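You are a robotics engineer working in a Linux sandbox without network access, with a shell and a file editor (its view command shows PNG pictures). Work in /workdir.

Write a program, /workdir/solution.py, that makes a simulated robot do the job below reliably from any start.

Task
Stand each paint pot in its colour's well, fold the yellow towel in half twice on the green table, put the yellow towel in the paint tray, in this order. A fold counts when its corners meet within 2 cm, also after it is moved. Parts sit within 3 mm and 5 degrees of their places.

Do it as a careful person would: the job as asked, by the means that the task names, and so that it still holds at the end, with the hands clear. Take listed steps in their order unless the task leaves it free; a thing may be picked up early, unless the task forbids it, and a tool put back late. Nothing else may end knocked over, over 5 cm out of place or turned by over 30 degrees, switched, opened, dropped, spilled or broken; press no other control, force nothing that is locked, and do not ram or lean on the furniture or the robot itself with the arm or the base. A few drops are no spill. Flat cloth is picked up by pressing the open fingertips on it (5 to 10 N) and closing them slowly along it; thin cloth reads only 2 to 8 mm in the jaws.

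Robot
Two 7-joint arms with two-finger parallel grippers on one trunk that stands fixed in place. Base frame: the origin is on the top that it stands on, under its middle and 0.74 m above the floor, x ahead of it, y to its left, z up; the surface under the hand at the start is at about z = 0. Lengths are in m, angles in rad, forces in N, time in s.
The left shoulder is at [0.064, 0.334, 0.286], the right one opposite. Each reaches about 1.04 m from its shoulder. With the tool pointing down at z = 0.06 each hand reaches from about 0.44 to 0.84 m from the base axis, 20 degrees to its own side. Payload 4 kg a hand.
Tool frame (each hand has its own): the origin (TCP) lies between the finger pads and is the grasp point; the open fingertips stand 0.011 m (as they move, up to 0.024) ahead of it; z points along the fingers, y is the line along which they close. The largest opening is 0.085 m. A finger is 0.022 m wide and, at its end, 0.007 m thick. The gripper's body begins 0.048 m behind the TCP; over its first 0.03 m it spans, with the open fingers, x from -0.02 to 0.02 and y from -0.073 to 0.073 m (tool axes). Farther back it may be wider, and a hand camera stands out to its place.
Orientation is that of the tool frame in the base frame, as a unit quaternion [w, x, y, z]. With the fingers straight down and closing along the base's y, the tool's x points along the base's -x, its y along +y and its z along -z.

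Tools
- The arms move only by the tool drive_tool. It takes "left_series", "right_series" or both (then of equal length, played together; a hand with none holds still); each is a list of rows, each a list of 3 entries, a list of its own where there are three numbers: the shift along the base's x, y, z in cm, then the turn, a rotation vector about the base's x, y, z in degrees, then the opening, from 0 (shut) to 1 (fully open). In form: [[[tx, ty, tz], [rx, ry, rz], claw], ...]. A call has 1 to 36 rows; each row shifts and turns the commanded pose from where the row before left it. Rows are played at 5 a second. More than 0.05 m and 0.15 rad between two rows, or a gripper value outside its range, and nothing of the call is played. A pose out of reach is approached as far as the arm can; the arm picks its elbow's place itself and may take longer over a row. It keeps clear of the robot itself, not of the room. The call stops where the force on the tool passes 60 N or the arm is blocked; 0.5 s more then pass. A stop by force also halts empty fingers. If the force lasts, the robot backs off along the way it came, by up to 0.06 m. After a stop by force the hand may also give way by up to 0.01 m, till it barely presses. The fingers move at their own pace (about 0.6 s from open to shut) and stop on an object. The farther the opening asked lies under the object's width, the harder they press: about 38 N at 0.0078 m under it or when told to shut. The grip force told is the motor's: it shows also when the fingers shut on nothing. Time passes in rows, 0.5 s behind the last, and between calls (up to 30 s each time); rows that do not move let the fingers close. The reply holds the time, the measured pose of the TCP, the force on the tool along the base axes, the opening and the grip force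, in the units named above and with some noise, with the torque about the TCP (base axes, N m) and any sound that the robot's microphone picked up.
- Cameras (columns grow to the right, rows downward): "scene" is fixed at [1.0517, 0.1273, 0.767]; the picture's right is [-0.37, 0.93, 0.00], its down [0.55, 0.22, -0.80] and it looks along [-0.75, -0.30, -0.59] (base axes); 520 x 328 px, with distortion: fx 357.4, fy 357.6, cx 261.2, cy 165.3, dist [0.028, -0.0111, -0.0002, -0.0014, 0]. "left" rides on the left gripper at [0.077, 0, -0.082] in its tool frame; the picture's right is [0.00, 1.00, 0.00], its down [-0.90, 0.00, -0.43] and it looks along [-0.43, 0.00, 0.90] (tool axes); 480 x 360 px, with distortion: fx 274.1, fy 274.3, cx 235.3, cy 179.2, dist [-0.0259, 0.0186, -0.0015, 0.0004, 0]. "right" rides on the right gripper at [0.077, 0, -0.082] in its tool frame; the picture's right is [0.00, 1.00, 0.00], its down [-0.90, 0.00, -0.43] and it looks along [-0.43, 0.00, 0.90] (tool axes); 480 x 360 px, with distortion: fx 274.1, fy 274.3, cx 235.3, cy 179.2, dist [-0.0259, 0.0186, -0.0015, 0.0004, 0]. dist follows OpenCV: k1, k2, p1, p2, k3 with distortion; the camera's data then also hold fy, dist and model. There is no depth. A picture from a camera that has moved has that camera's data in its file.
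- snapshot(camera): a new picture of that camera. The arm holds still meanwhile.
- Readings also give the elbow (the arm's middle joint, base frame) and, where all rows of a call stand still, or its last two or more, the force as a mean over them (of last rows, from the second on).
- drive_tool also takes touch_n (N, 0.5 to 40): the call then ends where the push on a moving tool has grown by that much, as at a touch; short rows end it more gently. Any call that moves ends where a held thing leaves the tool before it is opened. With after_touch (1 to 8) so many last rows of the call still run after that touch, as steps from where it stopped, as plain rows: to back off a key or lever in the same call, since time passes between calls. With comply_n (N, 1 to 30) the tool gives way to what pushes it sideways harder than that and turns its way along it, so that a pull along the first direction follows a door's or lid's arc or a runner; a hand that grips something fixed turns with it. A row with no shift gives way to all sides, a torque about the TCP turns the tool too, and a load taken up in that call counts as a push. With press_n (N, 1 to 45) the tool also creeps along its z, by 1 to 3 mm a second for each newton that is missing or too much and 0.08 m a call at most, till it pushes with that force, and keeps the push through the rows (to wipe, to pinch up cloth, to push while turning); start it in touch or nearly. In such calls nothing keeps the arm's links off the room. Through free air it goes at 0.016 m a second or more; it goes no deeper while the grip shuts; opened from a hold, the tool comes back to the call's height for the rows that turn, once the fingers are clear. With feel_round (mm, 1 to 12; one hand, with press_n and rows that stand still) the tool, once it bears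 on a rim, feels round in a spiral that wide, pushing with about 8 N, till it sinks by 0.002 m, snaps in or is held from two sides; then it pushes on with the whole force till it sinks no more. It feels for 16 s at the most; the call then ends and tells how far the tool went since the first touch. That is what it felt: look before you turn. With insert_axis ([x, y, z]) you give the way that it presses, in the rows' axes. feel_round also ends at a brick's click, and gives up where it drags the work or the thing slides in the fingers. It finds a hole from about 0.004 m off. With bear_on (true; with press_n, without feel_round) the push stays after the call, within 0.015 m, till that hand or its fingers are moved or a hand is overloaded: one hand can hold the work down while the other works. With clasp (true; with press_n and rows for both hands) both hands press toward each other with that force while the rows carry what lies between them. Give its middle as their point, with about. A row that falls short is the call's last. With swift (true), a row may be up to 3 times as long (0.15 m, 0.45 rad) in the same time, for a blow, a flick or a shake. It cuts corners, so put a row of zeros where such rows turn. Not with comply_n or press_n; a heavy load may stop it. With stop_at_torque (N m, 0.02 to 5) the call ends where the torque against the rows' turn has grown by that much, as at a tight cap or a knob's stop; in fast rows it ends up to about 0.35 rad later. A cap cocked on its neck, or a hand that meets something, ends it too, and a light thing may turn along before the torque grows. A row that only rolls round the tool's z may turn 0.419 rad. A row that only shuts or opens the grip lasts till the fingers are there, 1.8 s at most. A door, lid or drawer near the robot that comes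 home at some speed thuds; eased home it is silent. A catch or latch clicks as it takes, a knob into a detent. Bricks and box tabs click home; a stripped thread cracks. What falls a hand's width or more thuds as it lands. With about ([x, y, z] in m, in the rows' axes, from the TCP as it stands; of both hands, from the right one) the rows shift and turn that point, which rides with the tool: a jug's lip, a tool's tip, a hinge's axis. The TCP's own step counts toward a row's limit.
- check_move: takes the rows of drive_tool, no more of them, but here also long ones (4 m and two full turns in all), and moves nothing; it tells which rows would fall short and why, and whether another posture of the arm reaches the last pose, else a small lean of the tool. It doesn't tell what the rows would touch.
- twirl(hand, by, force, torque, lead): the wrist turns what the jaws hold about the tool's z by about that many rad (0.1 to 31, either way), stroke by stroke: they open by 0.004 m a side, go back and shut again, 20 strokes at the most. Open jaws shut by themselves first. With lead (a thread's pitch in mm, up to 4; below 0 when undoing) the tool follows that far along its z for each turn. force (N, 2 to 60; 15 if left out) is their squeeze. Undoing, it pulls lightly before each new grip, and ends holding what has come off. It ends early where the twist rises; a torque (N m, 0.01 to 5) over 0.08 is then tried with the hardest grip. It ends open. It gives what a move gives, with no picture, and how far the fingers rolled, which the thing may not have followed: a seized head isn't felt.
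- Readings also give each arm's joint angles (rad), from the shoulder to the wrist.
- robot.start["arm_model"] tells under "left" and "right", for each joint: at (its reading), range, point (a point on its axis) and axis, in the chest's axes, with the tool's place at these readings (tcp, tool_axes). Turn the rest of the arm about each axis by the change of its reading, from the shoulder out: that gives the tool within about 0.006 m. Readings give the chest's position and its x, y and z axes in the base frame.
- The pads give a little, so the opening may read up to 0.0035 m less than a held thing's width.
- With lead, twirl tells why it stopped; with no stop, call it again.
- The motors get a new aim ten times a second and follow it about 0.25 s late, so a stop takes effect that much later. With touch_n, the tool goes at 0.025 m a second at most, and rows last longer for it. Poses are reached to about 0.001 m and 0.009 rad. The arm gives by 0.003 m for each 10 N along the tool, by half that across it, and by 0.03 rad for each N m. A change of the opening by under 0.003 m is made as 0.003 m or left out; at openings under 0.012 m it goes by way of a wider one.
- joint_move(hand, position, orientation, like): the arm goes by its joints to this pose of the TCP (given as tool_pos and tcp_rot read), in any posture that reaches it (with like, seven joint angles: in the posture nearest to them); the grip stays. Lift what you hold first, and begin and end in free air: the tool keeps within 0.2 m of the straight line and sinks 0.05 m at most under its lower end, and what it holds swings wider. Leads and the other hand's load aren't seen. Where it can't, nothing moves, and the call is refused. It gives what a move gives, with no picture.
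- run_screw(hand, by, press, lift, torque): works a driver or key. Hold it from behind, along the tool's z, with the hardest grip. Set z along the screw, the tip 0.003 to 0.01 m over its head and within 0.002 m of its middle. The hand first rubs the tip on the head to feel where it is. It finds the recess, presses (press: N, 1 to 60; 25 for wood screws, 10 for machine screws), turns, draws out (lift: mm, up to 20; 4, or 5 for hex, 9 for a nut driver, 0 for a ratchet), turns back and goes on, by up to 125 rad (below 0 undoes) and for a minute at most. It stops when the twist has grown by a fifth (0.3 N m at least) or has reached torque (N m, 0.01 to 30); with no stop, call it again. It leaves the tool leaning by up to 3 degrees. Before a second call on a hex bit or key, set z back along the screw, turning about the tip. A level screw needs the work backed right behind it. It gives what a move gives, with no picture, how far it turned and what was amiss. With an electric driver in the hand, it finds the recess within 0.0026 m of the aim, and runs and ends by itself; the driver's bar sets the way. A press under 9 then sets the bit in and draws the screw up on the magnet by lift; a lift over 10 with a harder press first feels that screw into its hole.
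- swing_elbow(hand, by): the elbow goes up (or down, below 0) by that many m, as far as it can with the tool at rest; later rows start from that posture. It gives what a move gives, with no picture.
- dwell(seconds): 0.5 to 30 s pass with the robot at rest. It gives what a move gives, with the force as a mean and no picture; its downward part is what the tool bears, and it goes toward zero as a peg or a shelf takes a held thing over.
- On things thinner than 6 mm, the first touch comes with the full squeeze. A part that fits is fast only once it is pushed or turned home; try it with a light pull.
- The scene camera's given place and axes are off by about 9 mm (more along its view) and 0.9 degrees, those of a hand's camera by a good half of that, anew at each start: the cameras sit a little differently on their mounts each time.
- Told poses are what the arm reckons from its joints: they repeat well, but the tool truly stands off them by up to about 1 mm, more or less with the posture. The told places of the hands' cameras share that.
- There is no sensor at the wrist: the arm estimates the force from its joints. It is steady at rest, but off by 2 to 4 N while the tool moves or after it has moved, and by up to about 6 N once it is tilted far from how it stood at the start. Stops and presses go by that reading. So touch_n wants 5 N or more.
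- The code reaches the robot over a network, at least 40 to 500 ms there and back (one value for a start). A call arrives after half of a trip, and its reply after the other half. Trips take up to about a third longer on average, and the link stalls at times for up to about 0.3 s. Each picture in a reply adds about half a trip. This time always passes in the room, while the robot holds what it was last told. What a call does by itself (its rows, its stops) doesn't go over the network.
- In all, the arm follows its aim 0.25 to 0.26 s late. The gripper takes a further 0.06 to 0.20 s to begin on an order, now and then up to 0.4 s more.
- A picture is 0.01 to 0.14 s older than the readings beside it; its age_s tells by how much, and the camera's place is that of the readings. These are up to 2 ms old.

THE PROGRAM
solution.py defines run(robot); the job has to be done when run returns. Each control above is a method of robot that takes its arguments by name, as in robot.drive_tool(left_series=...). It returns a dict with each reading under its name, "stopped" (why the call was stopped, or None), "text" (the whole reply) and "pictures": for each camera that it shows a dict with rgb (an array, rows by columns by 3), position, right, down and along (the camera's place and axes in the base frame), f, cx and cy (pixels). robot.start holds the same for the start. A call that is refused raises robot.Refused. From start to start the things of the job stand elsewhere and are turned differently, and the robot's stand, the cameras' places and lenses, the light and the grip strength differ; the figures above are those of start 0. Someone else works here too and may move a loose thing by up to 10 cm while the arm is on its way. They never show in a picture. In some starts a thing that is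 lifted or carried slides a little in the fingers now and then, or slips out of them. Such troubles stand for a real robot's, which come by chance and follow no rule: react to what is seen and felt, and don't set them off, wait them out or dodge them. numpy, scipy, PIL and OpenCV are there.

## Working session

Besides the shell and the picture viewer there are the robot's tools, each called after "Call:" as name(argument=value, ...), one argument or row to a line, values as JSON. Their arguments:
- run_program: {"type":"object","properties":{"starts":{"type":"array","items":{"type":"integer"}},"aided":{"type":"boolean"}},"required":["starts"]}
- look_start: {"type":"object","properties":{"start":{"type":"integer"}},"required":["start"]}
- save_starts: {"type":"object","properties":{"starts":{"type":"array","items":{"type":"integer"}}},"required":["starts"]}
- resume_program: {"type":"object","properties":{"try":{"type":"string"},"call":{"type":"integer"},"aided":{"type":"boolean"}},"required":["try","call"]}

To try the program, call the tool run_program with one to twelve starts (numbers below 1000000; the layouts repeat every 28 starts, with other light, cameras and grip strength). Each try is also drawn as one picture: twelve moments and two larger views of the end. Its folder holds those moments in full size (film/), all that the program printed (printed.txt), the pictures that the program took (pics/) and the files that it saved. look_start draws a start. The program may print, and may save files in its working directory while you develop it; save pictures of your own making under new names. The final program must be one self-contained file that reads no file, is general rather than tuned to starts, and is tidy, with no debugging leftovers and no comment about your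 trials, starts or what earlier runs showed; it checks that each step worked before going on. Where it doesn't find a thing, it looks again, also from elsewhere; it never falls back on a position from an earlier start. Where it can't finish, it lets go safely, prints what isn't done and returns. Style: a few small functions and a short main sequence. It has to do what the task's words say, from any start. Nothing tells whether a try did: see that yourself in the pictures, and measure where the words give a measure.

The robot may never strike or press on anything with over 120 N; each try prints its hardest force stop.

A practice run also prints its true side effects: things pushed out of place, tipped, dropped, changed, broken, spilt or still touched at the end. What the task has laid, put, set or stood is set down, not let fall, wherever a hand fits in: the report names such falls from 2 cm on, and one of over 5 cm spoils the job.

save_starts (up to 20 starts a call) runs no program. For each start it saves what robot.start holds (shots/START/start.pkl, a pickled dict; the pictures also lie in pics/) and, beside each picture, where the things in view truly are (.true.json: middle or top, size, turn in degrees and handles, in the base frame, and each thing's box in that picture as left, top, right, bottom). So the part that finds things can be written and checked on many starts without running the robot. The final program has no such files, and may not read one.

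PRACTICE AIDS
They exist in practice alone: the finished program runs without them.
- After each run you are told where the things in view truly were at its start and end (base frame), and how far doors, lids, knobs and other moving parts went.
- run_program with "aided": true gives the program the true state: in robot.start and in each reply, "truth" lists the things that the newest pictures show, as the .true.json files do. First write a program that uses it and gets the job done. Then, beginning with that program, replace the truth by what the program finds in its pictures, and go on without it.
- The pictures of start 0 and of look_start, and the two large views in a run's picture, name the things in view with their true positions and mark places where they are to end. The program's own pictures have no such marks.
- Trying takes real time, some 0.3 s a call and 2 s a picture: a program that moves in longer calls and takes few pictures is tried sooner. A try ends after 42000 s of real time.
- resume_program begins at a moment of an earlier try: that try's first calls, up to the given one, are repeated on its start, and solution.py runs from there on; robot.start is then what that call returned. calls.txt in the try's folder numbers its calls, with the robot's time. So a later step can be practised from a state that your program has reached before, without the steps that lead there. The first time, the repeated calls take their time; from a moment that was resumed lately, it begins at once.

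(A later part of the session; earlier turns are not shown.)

```bash
cd /workdir; ls; ls dev; wc -l dev/p*.py solution.py
```

```text
__pycache__
dev
pics
runs
shots
solution.py
start0
viz
base0.py
base1.py
build.sh
bundle_result.pkl
common.py
common2.py
common3.py
devlog.py
exp1.py
exp10.py
exp11.py
exp12.py
exp2.py
exp3.py
exp4.py
exp5.py
exp6.py
exp7.py
exp8.py
exp9.py
fake.py
fake10.py
fake6.py
fake7.py
fake8.py
fake9.py
fakep.py
faket.py
hooks_pots.py
hooks_towel.py
lab.py
p1_motion.py
p1_old.py
p1_old2.py
p1_v018.py
p2_vision.py
p3_pots.py
p3_v017.py
p3_v018.py
p4_towel.py
p4_v017.py
p4_v018.py
p5_main.py
pinchlog.py
sv.py
sv2.py
t_bundle.py
t_bundle2.py
t_cal.py
t_feas.py
t_feas2.py
t_feas3.py
t_held.py
t_held2.py
t_held3.py
t_held4.py
t_hem.py
t_hem2.py
t_hem3.py
t_ins.py
t_lying.py
t_outline.py
t_pots.py
t_prof.py
t_recal.py
t_route.py
t_scene.py
t_seat.py
t_tray.py
tl.py
viz.py
   394 dev/p1_motion.py
   310 dev/p1_old.py
   350 dev/p1_old2.py
   383 dev/p1_v018.py
   327 dev/p2_vision.py
   503 dev/p3_pots.py
   494 dev/p3_v017.py
   503 dev/p3_v018.py
   520 dev/p4_towel.py
   436 dev/p4_v017.py
   466 dev/p4_v018.py
    49 dev/p5_main.py
    14 dev/pinchlog.py
  1930 solution.py
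  6679 total
```

```bash
cd /workdir
cat dev/p4_towel.py
```

```text
# ---------------------------------------------------------------- the towel: seeing and moving it

# Places on the bench are [u, v]: u runs outward from the table's front edge and v along it, to the robot's left.
# A hand leans outward about that edge and splays, away from the other hand, along it.

SIZES = np.array([[0.395, 0.295], [0.295, 0.1975], [0.1975, 0.1475]])
CELL, LAYER = 0.002, 0.001
OVERHANGS, GRIP_DEPTH, LEAN, SPLAY = (0.018, 0.018, 0.022), 0.02, 27, 10
PRESS_OPENING, PRESS_FORCE = 0.15, 8
OUTWARD = Rectangle([0, 0], 0, [0, 0])
# The lower half gives way as a fold is laid, and the inner layer of the second fold has the shorter way round.
FOLD_ALLOWANCES = {1: (0.001, 0.004), 2: (-0.005, 0.005)}


class Mishap(Exception):
    """A step with the towel has gone wrong and may be tried anew."""


def towel_in(picture, points):
    """For a grid of points: which show the towel, which its white stripes, and which are in view."""
    colours, seen = picture.look_at(points)
    yellow = ndimage.binary_opening(is_yellow(colours) & seen)
    bright = seen & (colours[..., 0] > -0.14) & (colours[..., 2] > -0.25)
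    towel = yellow | (bright & ndimage.maximum_filter(yellow, 19))
    return np.array([towel, towel & (colours[..., 1] < 0.3), seen])


class Outline:
    """The towel from above, as the bench's places that it covers."""

    def __init__(self, grid, towel, white):
        covered = largest_patch(towel)
        self.points, self.white = grid[covered], white[covered]
        self.share = len(self.points) * CELL ** 2 / SIZES[0].prod()

    def pin(self, way, rearmost):
        """A place for a fingertip just inside the farthest point that lies ahead of the rearmost u."""
        point = self.points[np.argmax(self.points @ way - (self.points[:, 0] < rearmost))]
        return point + 0.027 * unit(self.points[distance(self.points, point) < 0.05].mean(0) - point)

    def is_corner(self, point):
        """False where the outline is too blunt for a corner that lies flat."""
        return np.sum(distance(self.points, point) < 0.02) * CELL ** 2 < 0.37 * np.pi * 0.02 ** 2

    def box(self, yaw=0):
        """The smallest rectangle round the towel, its x axis near yaw."""
        turn = cv2.minAreaRect(np.float32(self.points))[2]
        frame = Rectangle([0, 0], yaw + (turn - yaw + 45) % 90 - 45, [0, 0])
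        low, high = frame.local(self.points).min(0), frame.local(self.points).max(0)
        return Rectangle(frame.world((low + high) / 2), wrap(frame.yaw), (high - low + CELL) / 2)

    def hem(self, yaws):
        """The box behind the longest straight side that runs along the stripes and faces one of these ways, or None."""
        found = []
        for yaw in yaws:
            frame = Rectangle([0, 0], yaw, [0, 0])
            x, y = frame.local(self.points).T
            rim = y[x > x.max() - 0.01]
            if np.ptp(rim) > 0.2:
                near = (x > x.max() - 0.1) & (y > rim.min()) & (y < rim.max())
                bands, white = np.int32((x.max() - x[near]) / 0.004), self.white[near]
                stripes = np.bincount(bands, white) / np.maximum(np.bincount(bands), 1)
                if stripes[bands].var() > 0.4 * white.var() and near.sum() * CELL ** 2 > 0.09 * np.ptp(rim):
                    middle = frame.world([x.max() - 0.1, (rim.min() + rim.max()) / 2])
                    found.append((len(rim), Rectangle(middle, wrap(yaw), [0.1, np.ptp(rim) / 2])))
        return best_of(found)[1]

    def end(self, box):
        """The left and the right corner at the end of a box."""
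        points = box.local(self.points)
        points = points[points[:, 0] > points[:, 0].max() - 0.14]
        return box.world([points[np.argmax(points @ [1.5, SIDE[hand]])] for hand in HANDS])

    def corner(self, way):
        """Where the two sides meet that face the signs of way, and how far the cloth falls short of that."""
        points = self.points * way
        tip = points[np.argmax(points.sum(1))]
        corner = np.array([points[np.abs(tip[1 - k] - points[:, 1 - k] - 0.035) < 0.015, k].max(initial=tip[k])
                           for k in (0, 1)])
        return (corner + CELL / 2) * way, distance(points, corner).min()

    def overhang(self, v):
        return self.points[np.abs(self.points[:, 1] - v) < 0.008, 0].max(initial=-1) + CELL / 2

    def has_clean_hem(self, box):
        """True if the end of the box is a short side of the towel with nothing of it tucked away."""
        corners = self.end(box)
        hem = Rectangle(corners.mean(0), heading(corners[0] - corners[1]) - 90, [0, 0]).local(self.points)[:, 0]
        whole = self.white[hem > -0.025].mean() < 0.03 or self.white[hem > -0.007].mean() > 0.5
        return whole and all(map(self.is_corner, corners)) and abs(distance(*corners) - SIZES[0, 1] + 0.003) < 0.012

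    def is_folded(self, folds, slack=0.016):
        """True if the towel fills a rectangle of the size that so many folds leave."""
        size = np.sort(2 * self.box().half)[::-1]
        return np.abs(size - SIZES[folds]).max() < slack and self.share * 2 ** folds > 0.92


class Bench:
    """The stretch of the table's front edge where both hands work on the towel."""

    def __init__(self, arms, eyes):
        self.arms, self.eyes = arms, eyes
        self.edge = Rectangle(arms.table.world([TABLE_HALF[0], 0]), arms.table.yaw, [0, 0])
        self.edge.middle = self.edge.world([0, -self.edge.middle[1] / self.edge.axes[1, 1]])
        self.edge.middle = self.edge.world([0, self.beside_tray(0.19)])
        rim = raised(eyes.tray.corners(), TRAY_TOP / 2)
        arms.things["tray"] = balls_along(rim, np.roll(rim, 1, 0), 18, 0.012).reshape(-1, 4)
        self.towel_v = self.edge.local(arms.things.pop("towel")).mean(0)[1]
        self.folds = self.hangs = self.hems = 0
        self.cameras, self.depths = dict(SIDE), np.full(2, GRIP_DEPTH)

    def beside_tray(self, radius):
        """The v nearest to 0 that is this far from the tray."""
        side, sides = np.sign(self.arms.table.local(self.eyes.tray.middle)[1]), self.edge.local(self.eyes.tray.corners())
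        return side * min((side * sides[:, 1]).min() - radius, 0)

    def poses(self, hand, tips, leans, splays, opening=0.0):
        """Poses with the fingertips' middle at [u, v, z] that close across the table's edge."""
        tips, yaw = np.asarray(tips, float), self.edge.yaw - 90 * self.cameras[hand]
        leans, tilts = np.broadcast_arrays(np.atleast_1d(leans), -splays * SIDE[hand] * self.cameras[hand])
        turns = Rotation.from_rotvec(leans[:, None] * raised(self.edge.axes[1], 0), degrees=True).as_matrix()
        angles = tool_angles(turns @ tool_axes(np.outer(tilts, [0, 0, 0, 0, 1, 0]) + [0, 0, 0, yaw, 0, 0]), yaw)
        places = np.broadcast_to(raised(self.edge.world(tips[..., :2]), tips[..., 2]), angles.shape)
        return with_tips_at(np.c_[places, angles], opening)

    def spare_wrists(self, u, v):
        """Has the cameras outside the hands, but for the one whose last joint would be near its end at [u, v]."""
        self.cameras = dict(SIDE)
        twists = {hand: abs(self.arms.twist(hand, self.poses(hand, [u, v + SIDE[hand] * 0.08, 0], 0, 0)[0]))
                  for hand in HANDS}
        if max(twists.values()) > 135:
            self.cameras[max(twists, key=twists.get)] *= -1

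    def stances(self, tips, lean, splay=SPLAY, opening=0.0):
        """For the left and right fingertips' places, the nearest lean and splay that the arms have room for."""
        changes, choices = np.mgrid[-60:61:5, -15:41:5].reshape(2, -1).T, []
        for hand, place in zip(HANDS, tips):
            poses = self.poses(hand, place, *(changes + [lean, splay]).T, opening)
            lack = np.maximum(0.004 - self.arms.room(hand, poses, opening, other=False), 0)
            costs = np.sum(changes ** 2, 1) + 1e6 * lack
            best = np.argsort(costs)[:90]
            choices.append((costs[best], arm_balls(hand, poses[best], opening), changes[best] + [lean, splay]))
        costs, balls, stances = zip(*choices)
        costs = costs[0][:, None] + costs[1] + 2e5 * np.maximum(0.012 - ball_gap(balls[0][:, None], balls[1]), 0)
        return np.array([stance[k] for stance, k in zip(stances, np.unravel_index(np.argmin(costs), costs.shape))])

    def pair(self, tips, lean, splay=SPLAY, opening=0.0):
        return {hand: self.poses(hand, place, *stance, opening)[0]
                for hand, place, stance in zip(HANDS, tips, self.stances(tips, lean, splay, opening))}

    def tips(self, hand):
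        return np.r_[self.edge.local(self.arms.tips(hand)), self.arms.tips(hand)[2]]

    def go(self, goals, opening):
        """Takes both empty hands to their goals, together if there is room for that."""
        arms = self.arms
        paths = {hand: arms.route(hand, goal, 0.12) for hand, goal in goals.items()}
        if all(path is not None for path in paths.values()):
            count = max(map(len, paths.values()))
            paths = {hand: path[np.minimum(np.arange(count), len(path) - 1)] for hand, path in paths.items()}
            if arms.pair_room(paths) > 0 and not arms.play(paths, dict.fromkeys(HANDS, opening)):
                return
        for attempt in range(3):
            for hand in HANDS * (attempt == 2):
                arms.rest(hand)
            if not any([arms.travel(hand, goal, opening, 0.12) for hand, goal in goals.items()]):
                return
        raise Mishap("the hands found no way to the towel")

    def move(self, stops, step=0.04, **options):
        """Moves both hands along straight lines."""
        paths = self.arms.straight(stops, step)
        stopped = "no room for the hands" if self.arms.pair_room(paths) < -0.012 else self.arms.play(paths, **options)
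        if stopped:
            raise Mishap(stopped)

    def abreast(self, u, v, z):
        """Places for the fingertips either side of this one, as far apart as they are."""
        half = distance(*[self.tips(hand)[:2] for hand in HANDS]) / 2
        return [[u, v + SIDE[hand] * half, z] for hand in HANDS]

    def lead(self, *stops, step=0.04):
        """Leads the hands abreast through stops of [u, v, z, lean]."""
        pairs = [self.pair(self.abreast(*stop[:3]), stop[3]) for stop in stops]
        self.move({hand: [pair[hand] for pair in pairs] for hand in HANDS}, step)

    def views(self, grid, z=0.002, hidden=()):
        views = [self.eyes.picture(hand) for hand in HANDS]
        for picture in views:
            picture.hide(hidden)
        return [towel_in(picture, raised(self.edge.world(grid), z)) for picture in views]

    def grid(self, v):
        return plan_grid(Rectangle([0, 0], 0, [0.3, 0.37]), CELL) + [-0.18, v]

    def look_down(self, v):
        """Takes the hands over the bench so that each camera looks in from its side."""
        self.cameras = dict(SIDE)
        goals = self.pair([[-0.11, v + SIDE[hand] * 0.155, 0.28] for hand in HANDS], 10, 0, 1.0)
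        for hand, goal in goals.items():
            goal[3] += np.clip(self.arms.twist(hand, goal), -140, 140) - self.arms.twist(hand, goal)
        self.go(goals, 1.0)
        for hand in HANDS:
            self.arms.untwist(hand)

    def survey(self):
        """The towel's outline, each half from the hand camera on its side."""
        tray = [np.vstack([raised(self.eyes.tray.corners(), z) for z in (0, TRAY_FLOOR + POT_HEIGHT)])]
        for _ in range(3):
            v, grid = self.towel_v, self.grid(self.towel_v)
            self.look_down(v)
            left, right = self.views(grid, hidden=tray)
            outline = Outline(grid, *np.where(left[2] & ((grid[..., 1] > v) | ~right[2]), left, right)[:2])
            if outline.share < 0.08:
                self.eyes.note_towel(self.eyes.picture("scene"))
                seen = self.edge.local(self.arms.things.pop("towel"))
            else:
                seen = outline.points
            if len(seen):
                self.towel_v = (seen[:, 1].min() + seen[:, 1].max()) / 2
            if outline.share >= 0.08 and abs(self.towel_v - v) < 0.085:
                return outline
        raise GiveUp("the towel was not found on the table")

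    def stroke_poses(self, hand, stroke, other):
        """The ways for a hand to lead its fingertips through rows of [u, v, turn], leaning off the other and the trunk."""
        arms, apart = self.arms, (stroke - other)[:, :2] @ self.edge.axes
        tips = raised(self.edge.world(stroke[:, :2]), 0.005 + finger_length(PRESS_OPENING) - TIP)
        asides = sum(unit(away) * np.clip(rate * (0.21 - np.linalg.norm(away, axis=1, keepdims=True)), 0, 20)
                     for away, rate in ((apart, 130), (tips[:, :2], 200)))
        ways = [np.array([arms.unwound(hand, arms.leaning(hand, place, yaw + turn, aside))
                          for place, turn, aside in zip(tips, stroke[:, 2], asides)]) for yaw in range(0, 360, 30)]
        for poses in ways:  # a leaning fingertip bears on its corner
            poses[:, 2] += 0.01 * np.linalg.norm(tool_axes(poses)[:, :2, 2], axis=1)
        return [poses for poses in ways if np.abs(np.diff(poses[:, 3])).max() < 90
                and arms.room(hand, poses, PRESS_OPENING, other=False).min() > 0]

    def slide(self, strokes):
        """Presses the left and the right fingertips on the towel and draws them along; False if they have no room."""
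        arms, strokes = self.arms, np.array(strokes, float)
        counts = np.abs(np.diff(strokes, axis=1) / [0.09, 0.09, 15]).max((0, 2)).astype(int) + 1
        strokes = np.array([np.vstack([stroke[:1], *map(arms.line, stroke, stroke[1:], counts)]) for stroke in strokes])
        ways = map(self.stroke_poses, HANDS, strokes, strokes[::-1])
        pairs = [(arms.room(HANDS[0], left, PRESS_OPENING, other=right).min(), dict(zip(HANDS, (left, right))))
                 for left, right in product(*ways)]
        if all(room < -0.006 for room, _ in pairs):
            return False
        _, paths = min(pairs, key=lambda pair: -300 * min(pair[0], 0.01) + sum(
            abs(path[0, 3] - arms.pose(hand)[3]) / 90 for hand, path in pair[1].items()))
        self.go({hand: at_height(path[0], 0.11) for hand, path in paths.items()}, PRESS_OPENING)
        self.move({hand: path[:1] for hand, path in paths.items()}, 0.025)
        arms.play({hand: np.array([arms.pose(hand)] * 3) for hand in HANDS}, press_n=PRESS_FORCE)
        rows = arms.straight({hand: path[1:] + (arms.pose(hand) - path[0]) * [0, 0, 1, 0, 0, 0]
                              for hand, path in paths.items()}, 0.025)
        for _ in range(3):
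            if not arms.play(rows, press_n=PRESS_FORCE):
                break
            rows = arms.straight({hand: [at_height(path[-1], arms.pose(hand)[2])] for hand, path in paths.items()}, 0.025)
        self.lift_off(0)
        self.towel_v = strokes[:, -1, 1].mean()
        return True

    def lift_off(self, way):
        """Raises the hands from the towel, slanting outward (way 1) or inward (-1)."""
        steps = np.c_[np.outer([0.022, 0.04, 0.04], way * self.edge.axes[0]), [0.004, 0.025, 0.08], np.zeros((3, 3))]
        stops = {hand: self.arms.pose(hand) + steps for hand in HANDS}
        for first in range(3):
            if not self.arms.play(self.arms.straight({hand: stops[hand][first:] for hand in HANDS}, 0.025)):
                break

    def shift(self, box, places):
        """Slides the towel as a whole, from its box through places of [u, v, yaw] for that box."""
        places, (length, width) = np.array([box.place(), *places]), box.half - [0.05, 0.02]
        ahead, aside = min(length, 0.078), min(width, 0.078)
        for pins in ([[length - 0.025, width], [length - 0.025, -width]], [[0, width], [0, -width]],
                     [[-ahead, aside], [ahead, -aside]], [[ahead, aside], [-ahead, -aside]]):
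            strokes = np.array([[np.r_[Rectangle(place[:2], place[2], box.half).world(pin), place[2] - box.yaw]
                                 for place in places] for pin in pins])
            strokes = strokes[np.argsort(-strokes[:, 0, 1])]
            abreast = np.abs(heading(strokes[0] - strokes[1]) - 90).max() < 62
            if abreast and strokes[..., 0].max() < -0.018 and self.slide(strokes):
                self.hems += places[-1, 2] - box.yaw
                return
        raise Mishap("the hands have no room to slide the towel")

    def scoop_rows(self, hand, v, overhang, lean, splay):
        """Poses and openings that take the outer finger down past the hem, in under it and up, and then shut."""
        outward, beyond = direction(-lean), max(overhang, OVERHANGS[0]) + 0.01
        droop = max(0.003 * (overhang / 0.022) ** 2, 1.5 * (OVERHANGS[0] - overhang))
        top = 2 ** self.folds * LAYER + 0.004 + 0.011 * abs(np.sin(np.radians(splay)))
        low = max(-droop - 0.018 * outward[0], top + 0.003 + FULL_GAP * outward[1])
        under = max(overhang - 0.004 + (low + droop) * np.tan(np.radians(lean)), 0.005)
        rows = [(beyond, 0.05, 1), (beyond, low, 1), (under, low, 1), (0.005, top, 1)]
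        rows += [(0.005, top, opening) for opening in np.linspace(1, 0, 10)[1:]]
        middles = [(np.array([u, z]) - opening * FULL_GAP / 2 * outward, opening) for u, z, opening in rows]
        return np.array([self.arms.unwound(hand, self.poses(hand, [u, v, z], lean, splay, opening)[0])
                         for (u, z), opening in middles])

    def scoop(self, outline, inset, bound_for=(-0.25, 0)):
        """Grips the side of the towel that hangs over the table's edge, this far in from its corners."""
        self.spare_wrists(*bound_for)
        places = outline.end(OUTWARD)[:, 1] + [-inset, inset]
        overhangs = np.array([outline.overhang(v) for v in places])
        self.depths = np.maximum(overhangs, 0.015) - 0.002
        stances = self.stances([[-0.005, v, 0.06] for v in places], LEAN, SPLAY, 1.0)
        rows = {hand: self.scoop_rows(hand, v, overhang, *stance)
                for hand, v, overhang, stance in zip(HANDS, places, overhangs, stances)}
        self.go({hand: poses[0] for hand, poses in rows.items()}, 1.0)
        self.move({hand: poses[1:2] for hand, poses in rows.items()}, 0.025)
        self.move({hand: poses[2:4] for hand, poses in rows.items()}, 0.007)
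        openings = np.r_[np.linspace(1, 0, 10)[1:], 0, 0, 0]
        self.arms.play({hand: np.vstack([poses[3:], poses[-1], poses[-1]]) for hand, poses in rows.items()},
                       dict.fromkeys(HANDS, openings))
        self.check_grip()

    def holding(self):
        return [self.arms.opening[hand] == 0 and 0.0008 < self.arms.gap(hand) < 0.016 for hand in HANDS]

    def check_grip(self):
        if not all(self.holding()):
            raise Mishap("the towel is not in both hands")

    def release(self, way):
        """Lets go so that the gripped hem falls outward (way 1) or inward (-1)."""
        self.arms.play({hand: np.array([lifted(self.arms.pose(hand), 0.002)] * 2) for hand in HANDS},
                       dict.fromkeys(HANDS, 0.3))
        self.lift_off(way)

    def put_down(self):
        """Lays whatever the hands still hold on the bench."""
        if any(self.holding()) and min(self.tips(hand)[2] for hand in HANDS) > 0.02:
            for stop in [(-0.16, 0, max(self.tips(HANDS[0])[2], 0.25), 0), (-0.25, 0, 0.025, 0)] * 2:
                with suppress(Mishap):
                    self.lead(stop)
            self.towel_v = 0
        self.release(0)

    def corners_ahead(self, way):
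        """The corners that lie on the table ahead of the hands, and by how much the worse one is turned in."""
        grid, corners = self.grid(0), []
        for hand, (towel, white, _) in zip(HANDS, self.views(grid)):
            outline = Outline(grid, towel & (way * (grid[..., 0] - self.tips(hand)[0]) > 0.015), white)
            if outline.share < 0.003:
                raise Mishap("the towel's lower half is not where it should be")
            corners.append(outline.corner(np.array([way, SIDE[hand]])))
        return np.array([corner for corner, _ in corners]), max(missing for _, missing in corners)

    def lay_on(self, corners, way):
        """Brings the held corners onto these and lets go."""
        self.folds += 1
        hem = Rectangle(corners.mean(0), heading(corners[0] - corners[1]) - 90, [0, 0])
        places = np.array(self.abreast(*FOLD_ALLOWANCES[self.folds], 0))[:, :2] - way * np.outer(self.depths, [1, 0])
        tips = raised(hem.world(places), 0.009 + self.folds * LAYER)
        self.move({hand: [pose] for hand, pose in self.pair(tips, max(way * LEAN, -4)).items()}, 0.015)
        self.check_grip()
        self.release(way)


# ---------------------------------------------------------------- the towel: spreading, folding and putting away

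def pin_choices(bench, outline, headings):
    """Places for both hands near the towel's ends that face these ways; the later ones are less exact."""
    for choice in range(12):
        ways = direction(np.array(headings) + bench.arms.random.normal(0, 4 * choice, 2))
        yield np.array([outline.pin(way, 0.012 * choice - 0.41) for way in ways])


def pull_apart(bench, outline, way, turn):
    """Draws two opposite ends of the towel as far apart as its diagonal is long, turning it by about so much."""
    corners = np.array([[-way * 0.125, 0.178], [way * 0.125, -0.178]])
    after = Rectangle([-0.165, bench.beside_tray(0.255)], heading(corners[0]), [0, 0])
    for pins in pin_choices(bench, outline, heading(corners) - turn):
        before = Rectangle(pins.mean(0), heading(pins[0] - pins[1]), [0, 0])
        hanging = np.mean(after.world(before.local(outline.points))[:, 0] > 0)
        if hanging < 0.2 and bench.slide(raised(np.stack([pins, after.middle + corners], 1), 0)):
            return


def draw_over_edge(bench, outline):
    """Pushes the towel by its rear corners till it hangs from the table's edge, and draws it back up."""
    ahead = max(np.ptp(outline.points[:, 0]) - 0.33, 0)
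    for pins in pin_choices(bench, outline, (135, -135)):
        pins += ahead * unit(outline.points.mean(0) - pins)
        sides = bench.beside_tray(0.255) + np.clip(distance(*pins) / 2 + 0.008, 0.08, 0.182) * np.array([1, -1])
        if bench.slide([[[*pin, 0], [-0.024, v, 0], [-0.29, v, 0]] for pin, v in zip(pins, sides)]):
            return


def haul_in(bench, outline):
    """Draws what hangs over the table's edge back onto the table; gives the outline."""
    for _ in range(4):
        over = outline.points[outline.points[:, 0] > -0.004, 1]
        if len(over) == 0 or np.ptp(over) < 0.14:
            break
        middle, half = (over.min() + over.max()) / 2, np.ptp(over) / 2
        if not bench.slide([[[-0.035, middle + side, 0], [-0.115, bench.beside_tray(half + 0.04) + side, 0]]
                            for side in (half - 0.02, 0.02 - half)]):
            break
        outline = bench.survey()
    return outline


def turning(bench, box, length):
    """Places that turn a box towards the table's edge, about the middle of a towel of this length behind its end."""
    radius = np.hypot(length / 2, box.half[1])
    spot = [-min(radius, 0.21), bench.beside_tray(radius + 0.01)]
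    return [[*spot + (length / 2 - box.half[0]) * direction(yaw), yaw]
            for yaw in box.yaw - np.clip(box.yaw, -103, 103) * np.linspace(0, 1, 8)]


def front_of(outline, box):
    """The towel's farthest places outward, a little in from either corner at the end of a box."""
    return np.array([[outline.overhang(v), v] for v in outline.end(box)[:, 1] + [-0.025, 0.025]])


def push_to_edge(bench, box, front):
    """Slides the towel till the places at its front lie just over the table's edge."""
    box = Rectangle(box.middle, heading(front[0] - front[1]) - 90, box.half)
    u, v = box.local(front).mean(0)
    bench.shift(box, [[OVERHANGS[bench.folds] - u, -v, 0]])


def offer_hem(bench, outline, hem):
    """Slides a hem of the open towel just over the table's edge; gives the outline and whether the hem is clean."""
    for _ in range(5):
        yaw, clean = 0, outline.has_clean_hem(hem)
        if abs(hem.yaw) > 25:
            places = turning(bench, hem, SIZES[0, 0])
            yaw = places[-1][2]
            bench.shift(hem, places)
        else:
            push_to_edge(bench, hem, front_of(outline, hem))
        outline = bench.survey()
        overhangs = front_of(outline, OUTWARD)[:, 0]
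        if abs(hem.yaw) < 12 and 0.008 < overhangs.min() and 0.012 < overhangs.max() < 0.025:
            return outline, clean
        outline = haul_in(bench, outline)
        hem = outline.hem(yaw + np.arange(-30, 31, 2))
        if hem is None:
            break
    raise Mishap("the hem does not come to the table's edge")


def spread(bench, outline):
    """Spreads the towel till a hem lies straight and can be offered to the hands."""
    for passes in range(6):
        outline = haul_in(bench, outline)
        hem = outline.hem(range(-30, 31, 2)) or outline.hem(range(-100 - 20 * passes, 101 + 20 * passes, 2))
        if hem is not None:
            with suppress(Mishap):
                return offer_hem(bench, outline, hem)
            outline = haul_in(bench, bench.survey())
        pull_apart(bench, outline, -(-1) ** passes, -70 if outline.share < 0.35 and passes % 2 == 0 else 0)
        draw_over_edge(bench, bench.survey())
        outline = bench.survey()
    raise Mishap("the towel does not spread")


def bring_to_edge(bench, outline, yaw):
    """Slides the side of the folded towel that faces yaw just over the table's edge; gives the outline."""
    overhang, full_length = OVERHANGS[bench.folds], SIZES[bench.folds, 0] + 2 * CELL
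    for _ in range(7):
        box = outline.box(yaw)
        yaw, front = 0, front_of(outline, box)
        if abs(box.yaw) > 25:
            places = turning(bench, box, 2 * box.half[0])
            yaw = places[-1][2]
            bench.shift(box, places + [[overhang - box.half[0], 0, 0]] * int(abs(yaw) < 1))
        elif abs(front[:, 1].mean()) < 0.02 and np.abs(front[:, 0] - overhang).max() < 0.0055:
            return outline
        elif (front[:, 0].max() > 0 and front[:, 0].min() < 0.012
              and box.middle[0] - box.half[0] > overhang - full_length + 0.006):
            bench.shift(box, [[overhang - full_length + box.half[0], 0, 0]])  # the rest hangs out of sight
        else:
            push_to_edge(bench, box, front)
        outline = bench.survey()
    raise Mishap("the towel does not come to the table's edge")


def first_fold(bench, outline):
    """Takes the towel by a hem, lets it hang, draws it back onto the table and folds it forward if it is smooth."""
    outline, clean = spread(bench, outline)
    bench.scoop(outline, 0.03)
    free = SIZES[0, 0] - GRIP_DEPTH
    bench.lead((0, 0, 0.05, LEAN / 2))
    for _ in range(2):
        bench.lead((-0.03, 0, 0.7 * free, 0), (0, 0, free + 0.01, 0), (0.035, 0, free, 0), (0.035, 0, free - 0.06, 0))
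        bench.lead((-0.12, 0, 0.26, 0), (-0.29, 0, 0.19, 10), (-0.27, 0, 0.145, 10), (-0.19, 0, 0.13, 10),
                   (-0.125, 0, 0.085, 10))
        bench.hangs += 1
        if not clean and bench.hangs < 6:
            break
        corners, missing = bench.corners_ahead(1)
        flaw = max(missing, abs(distance(*corners) - SIZES[0, 1]), abs(corners[:, 0].mean() + 0.036) - 0.008)
        if flaw < 0.011 + 0.0015 * bench.hangs:
            bench.hems = 0
            return bench.lay_on(corners, 1)
    raise Mishap("the towel is not smooth yet and has to be taken by its other hem")


def second_fold(bench, outline):
    """Turns the towel so that its hems lie to the left, and folds the side at the table's edge backward."""
    bench.scoop(bring_to_edge(bench, outline, bench.hems - 90), 0.015)
    bench.lead((0.01, 0, 0.04, LEAN), (0.03, 0, 0.11, 10), (-0.03, 0, 0.115, 0), (-0.095, 0, 0.08, 0), step=0.025)
    bench.lay_on(bench.corners_ahead(-1)[0], -1)


def into_tray(bench, outline):
    """Turns the hems to the table's edge, carries the towel by them and lays it along the tray."""
    (u, v), free = bench.edge.local(bench.eyes.tray.world([0, 0.02])), SIZES[2, 0] - GRIP_DEPTH
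    bench.scoop(bring_to_edge(bench, outline, bench.hems), 0.015, (u - 0.1, v))
    end = u + SIZES[2, 0] / 2 - GRIP_DEPTH
    bench.lead((0, 0, 0.05, LEAN / 2), (-0.04, 0, 0.15, 0),
               *np.linspace((-0.08, 0, 0.25, 0), (end - free - 0.02, v, 0.25, 0), 5), step=0.03)
    bench.check_grip()
    bench.lead((end - free - 0.02, v, free + 0.03, 0), (end - free + 0.04, v, free - 0.02, 0),
               (end - 0.05, v, 0.07, 15), (end, v, 0.018, LEAN), step=0.025)
    bench.release(1)
```

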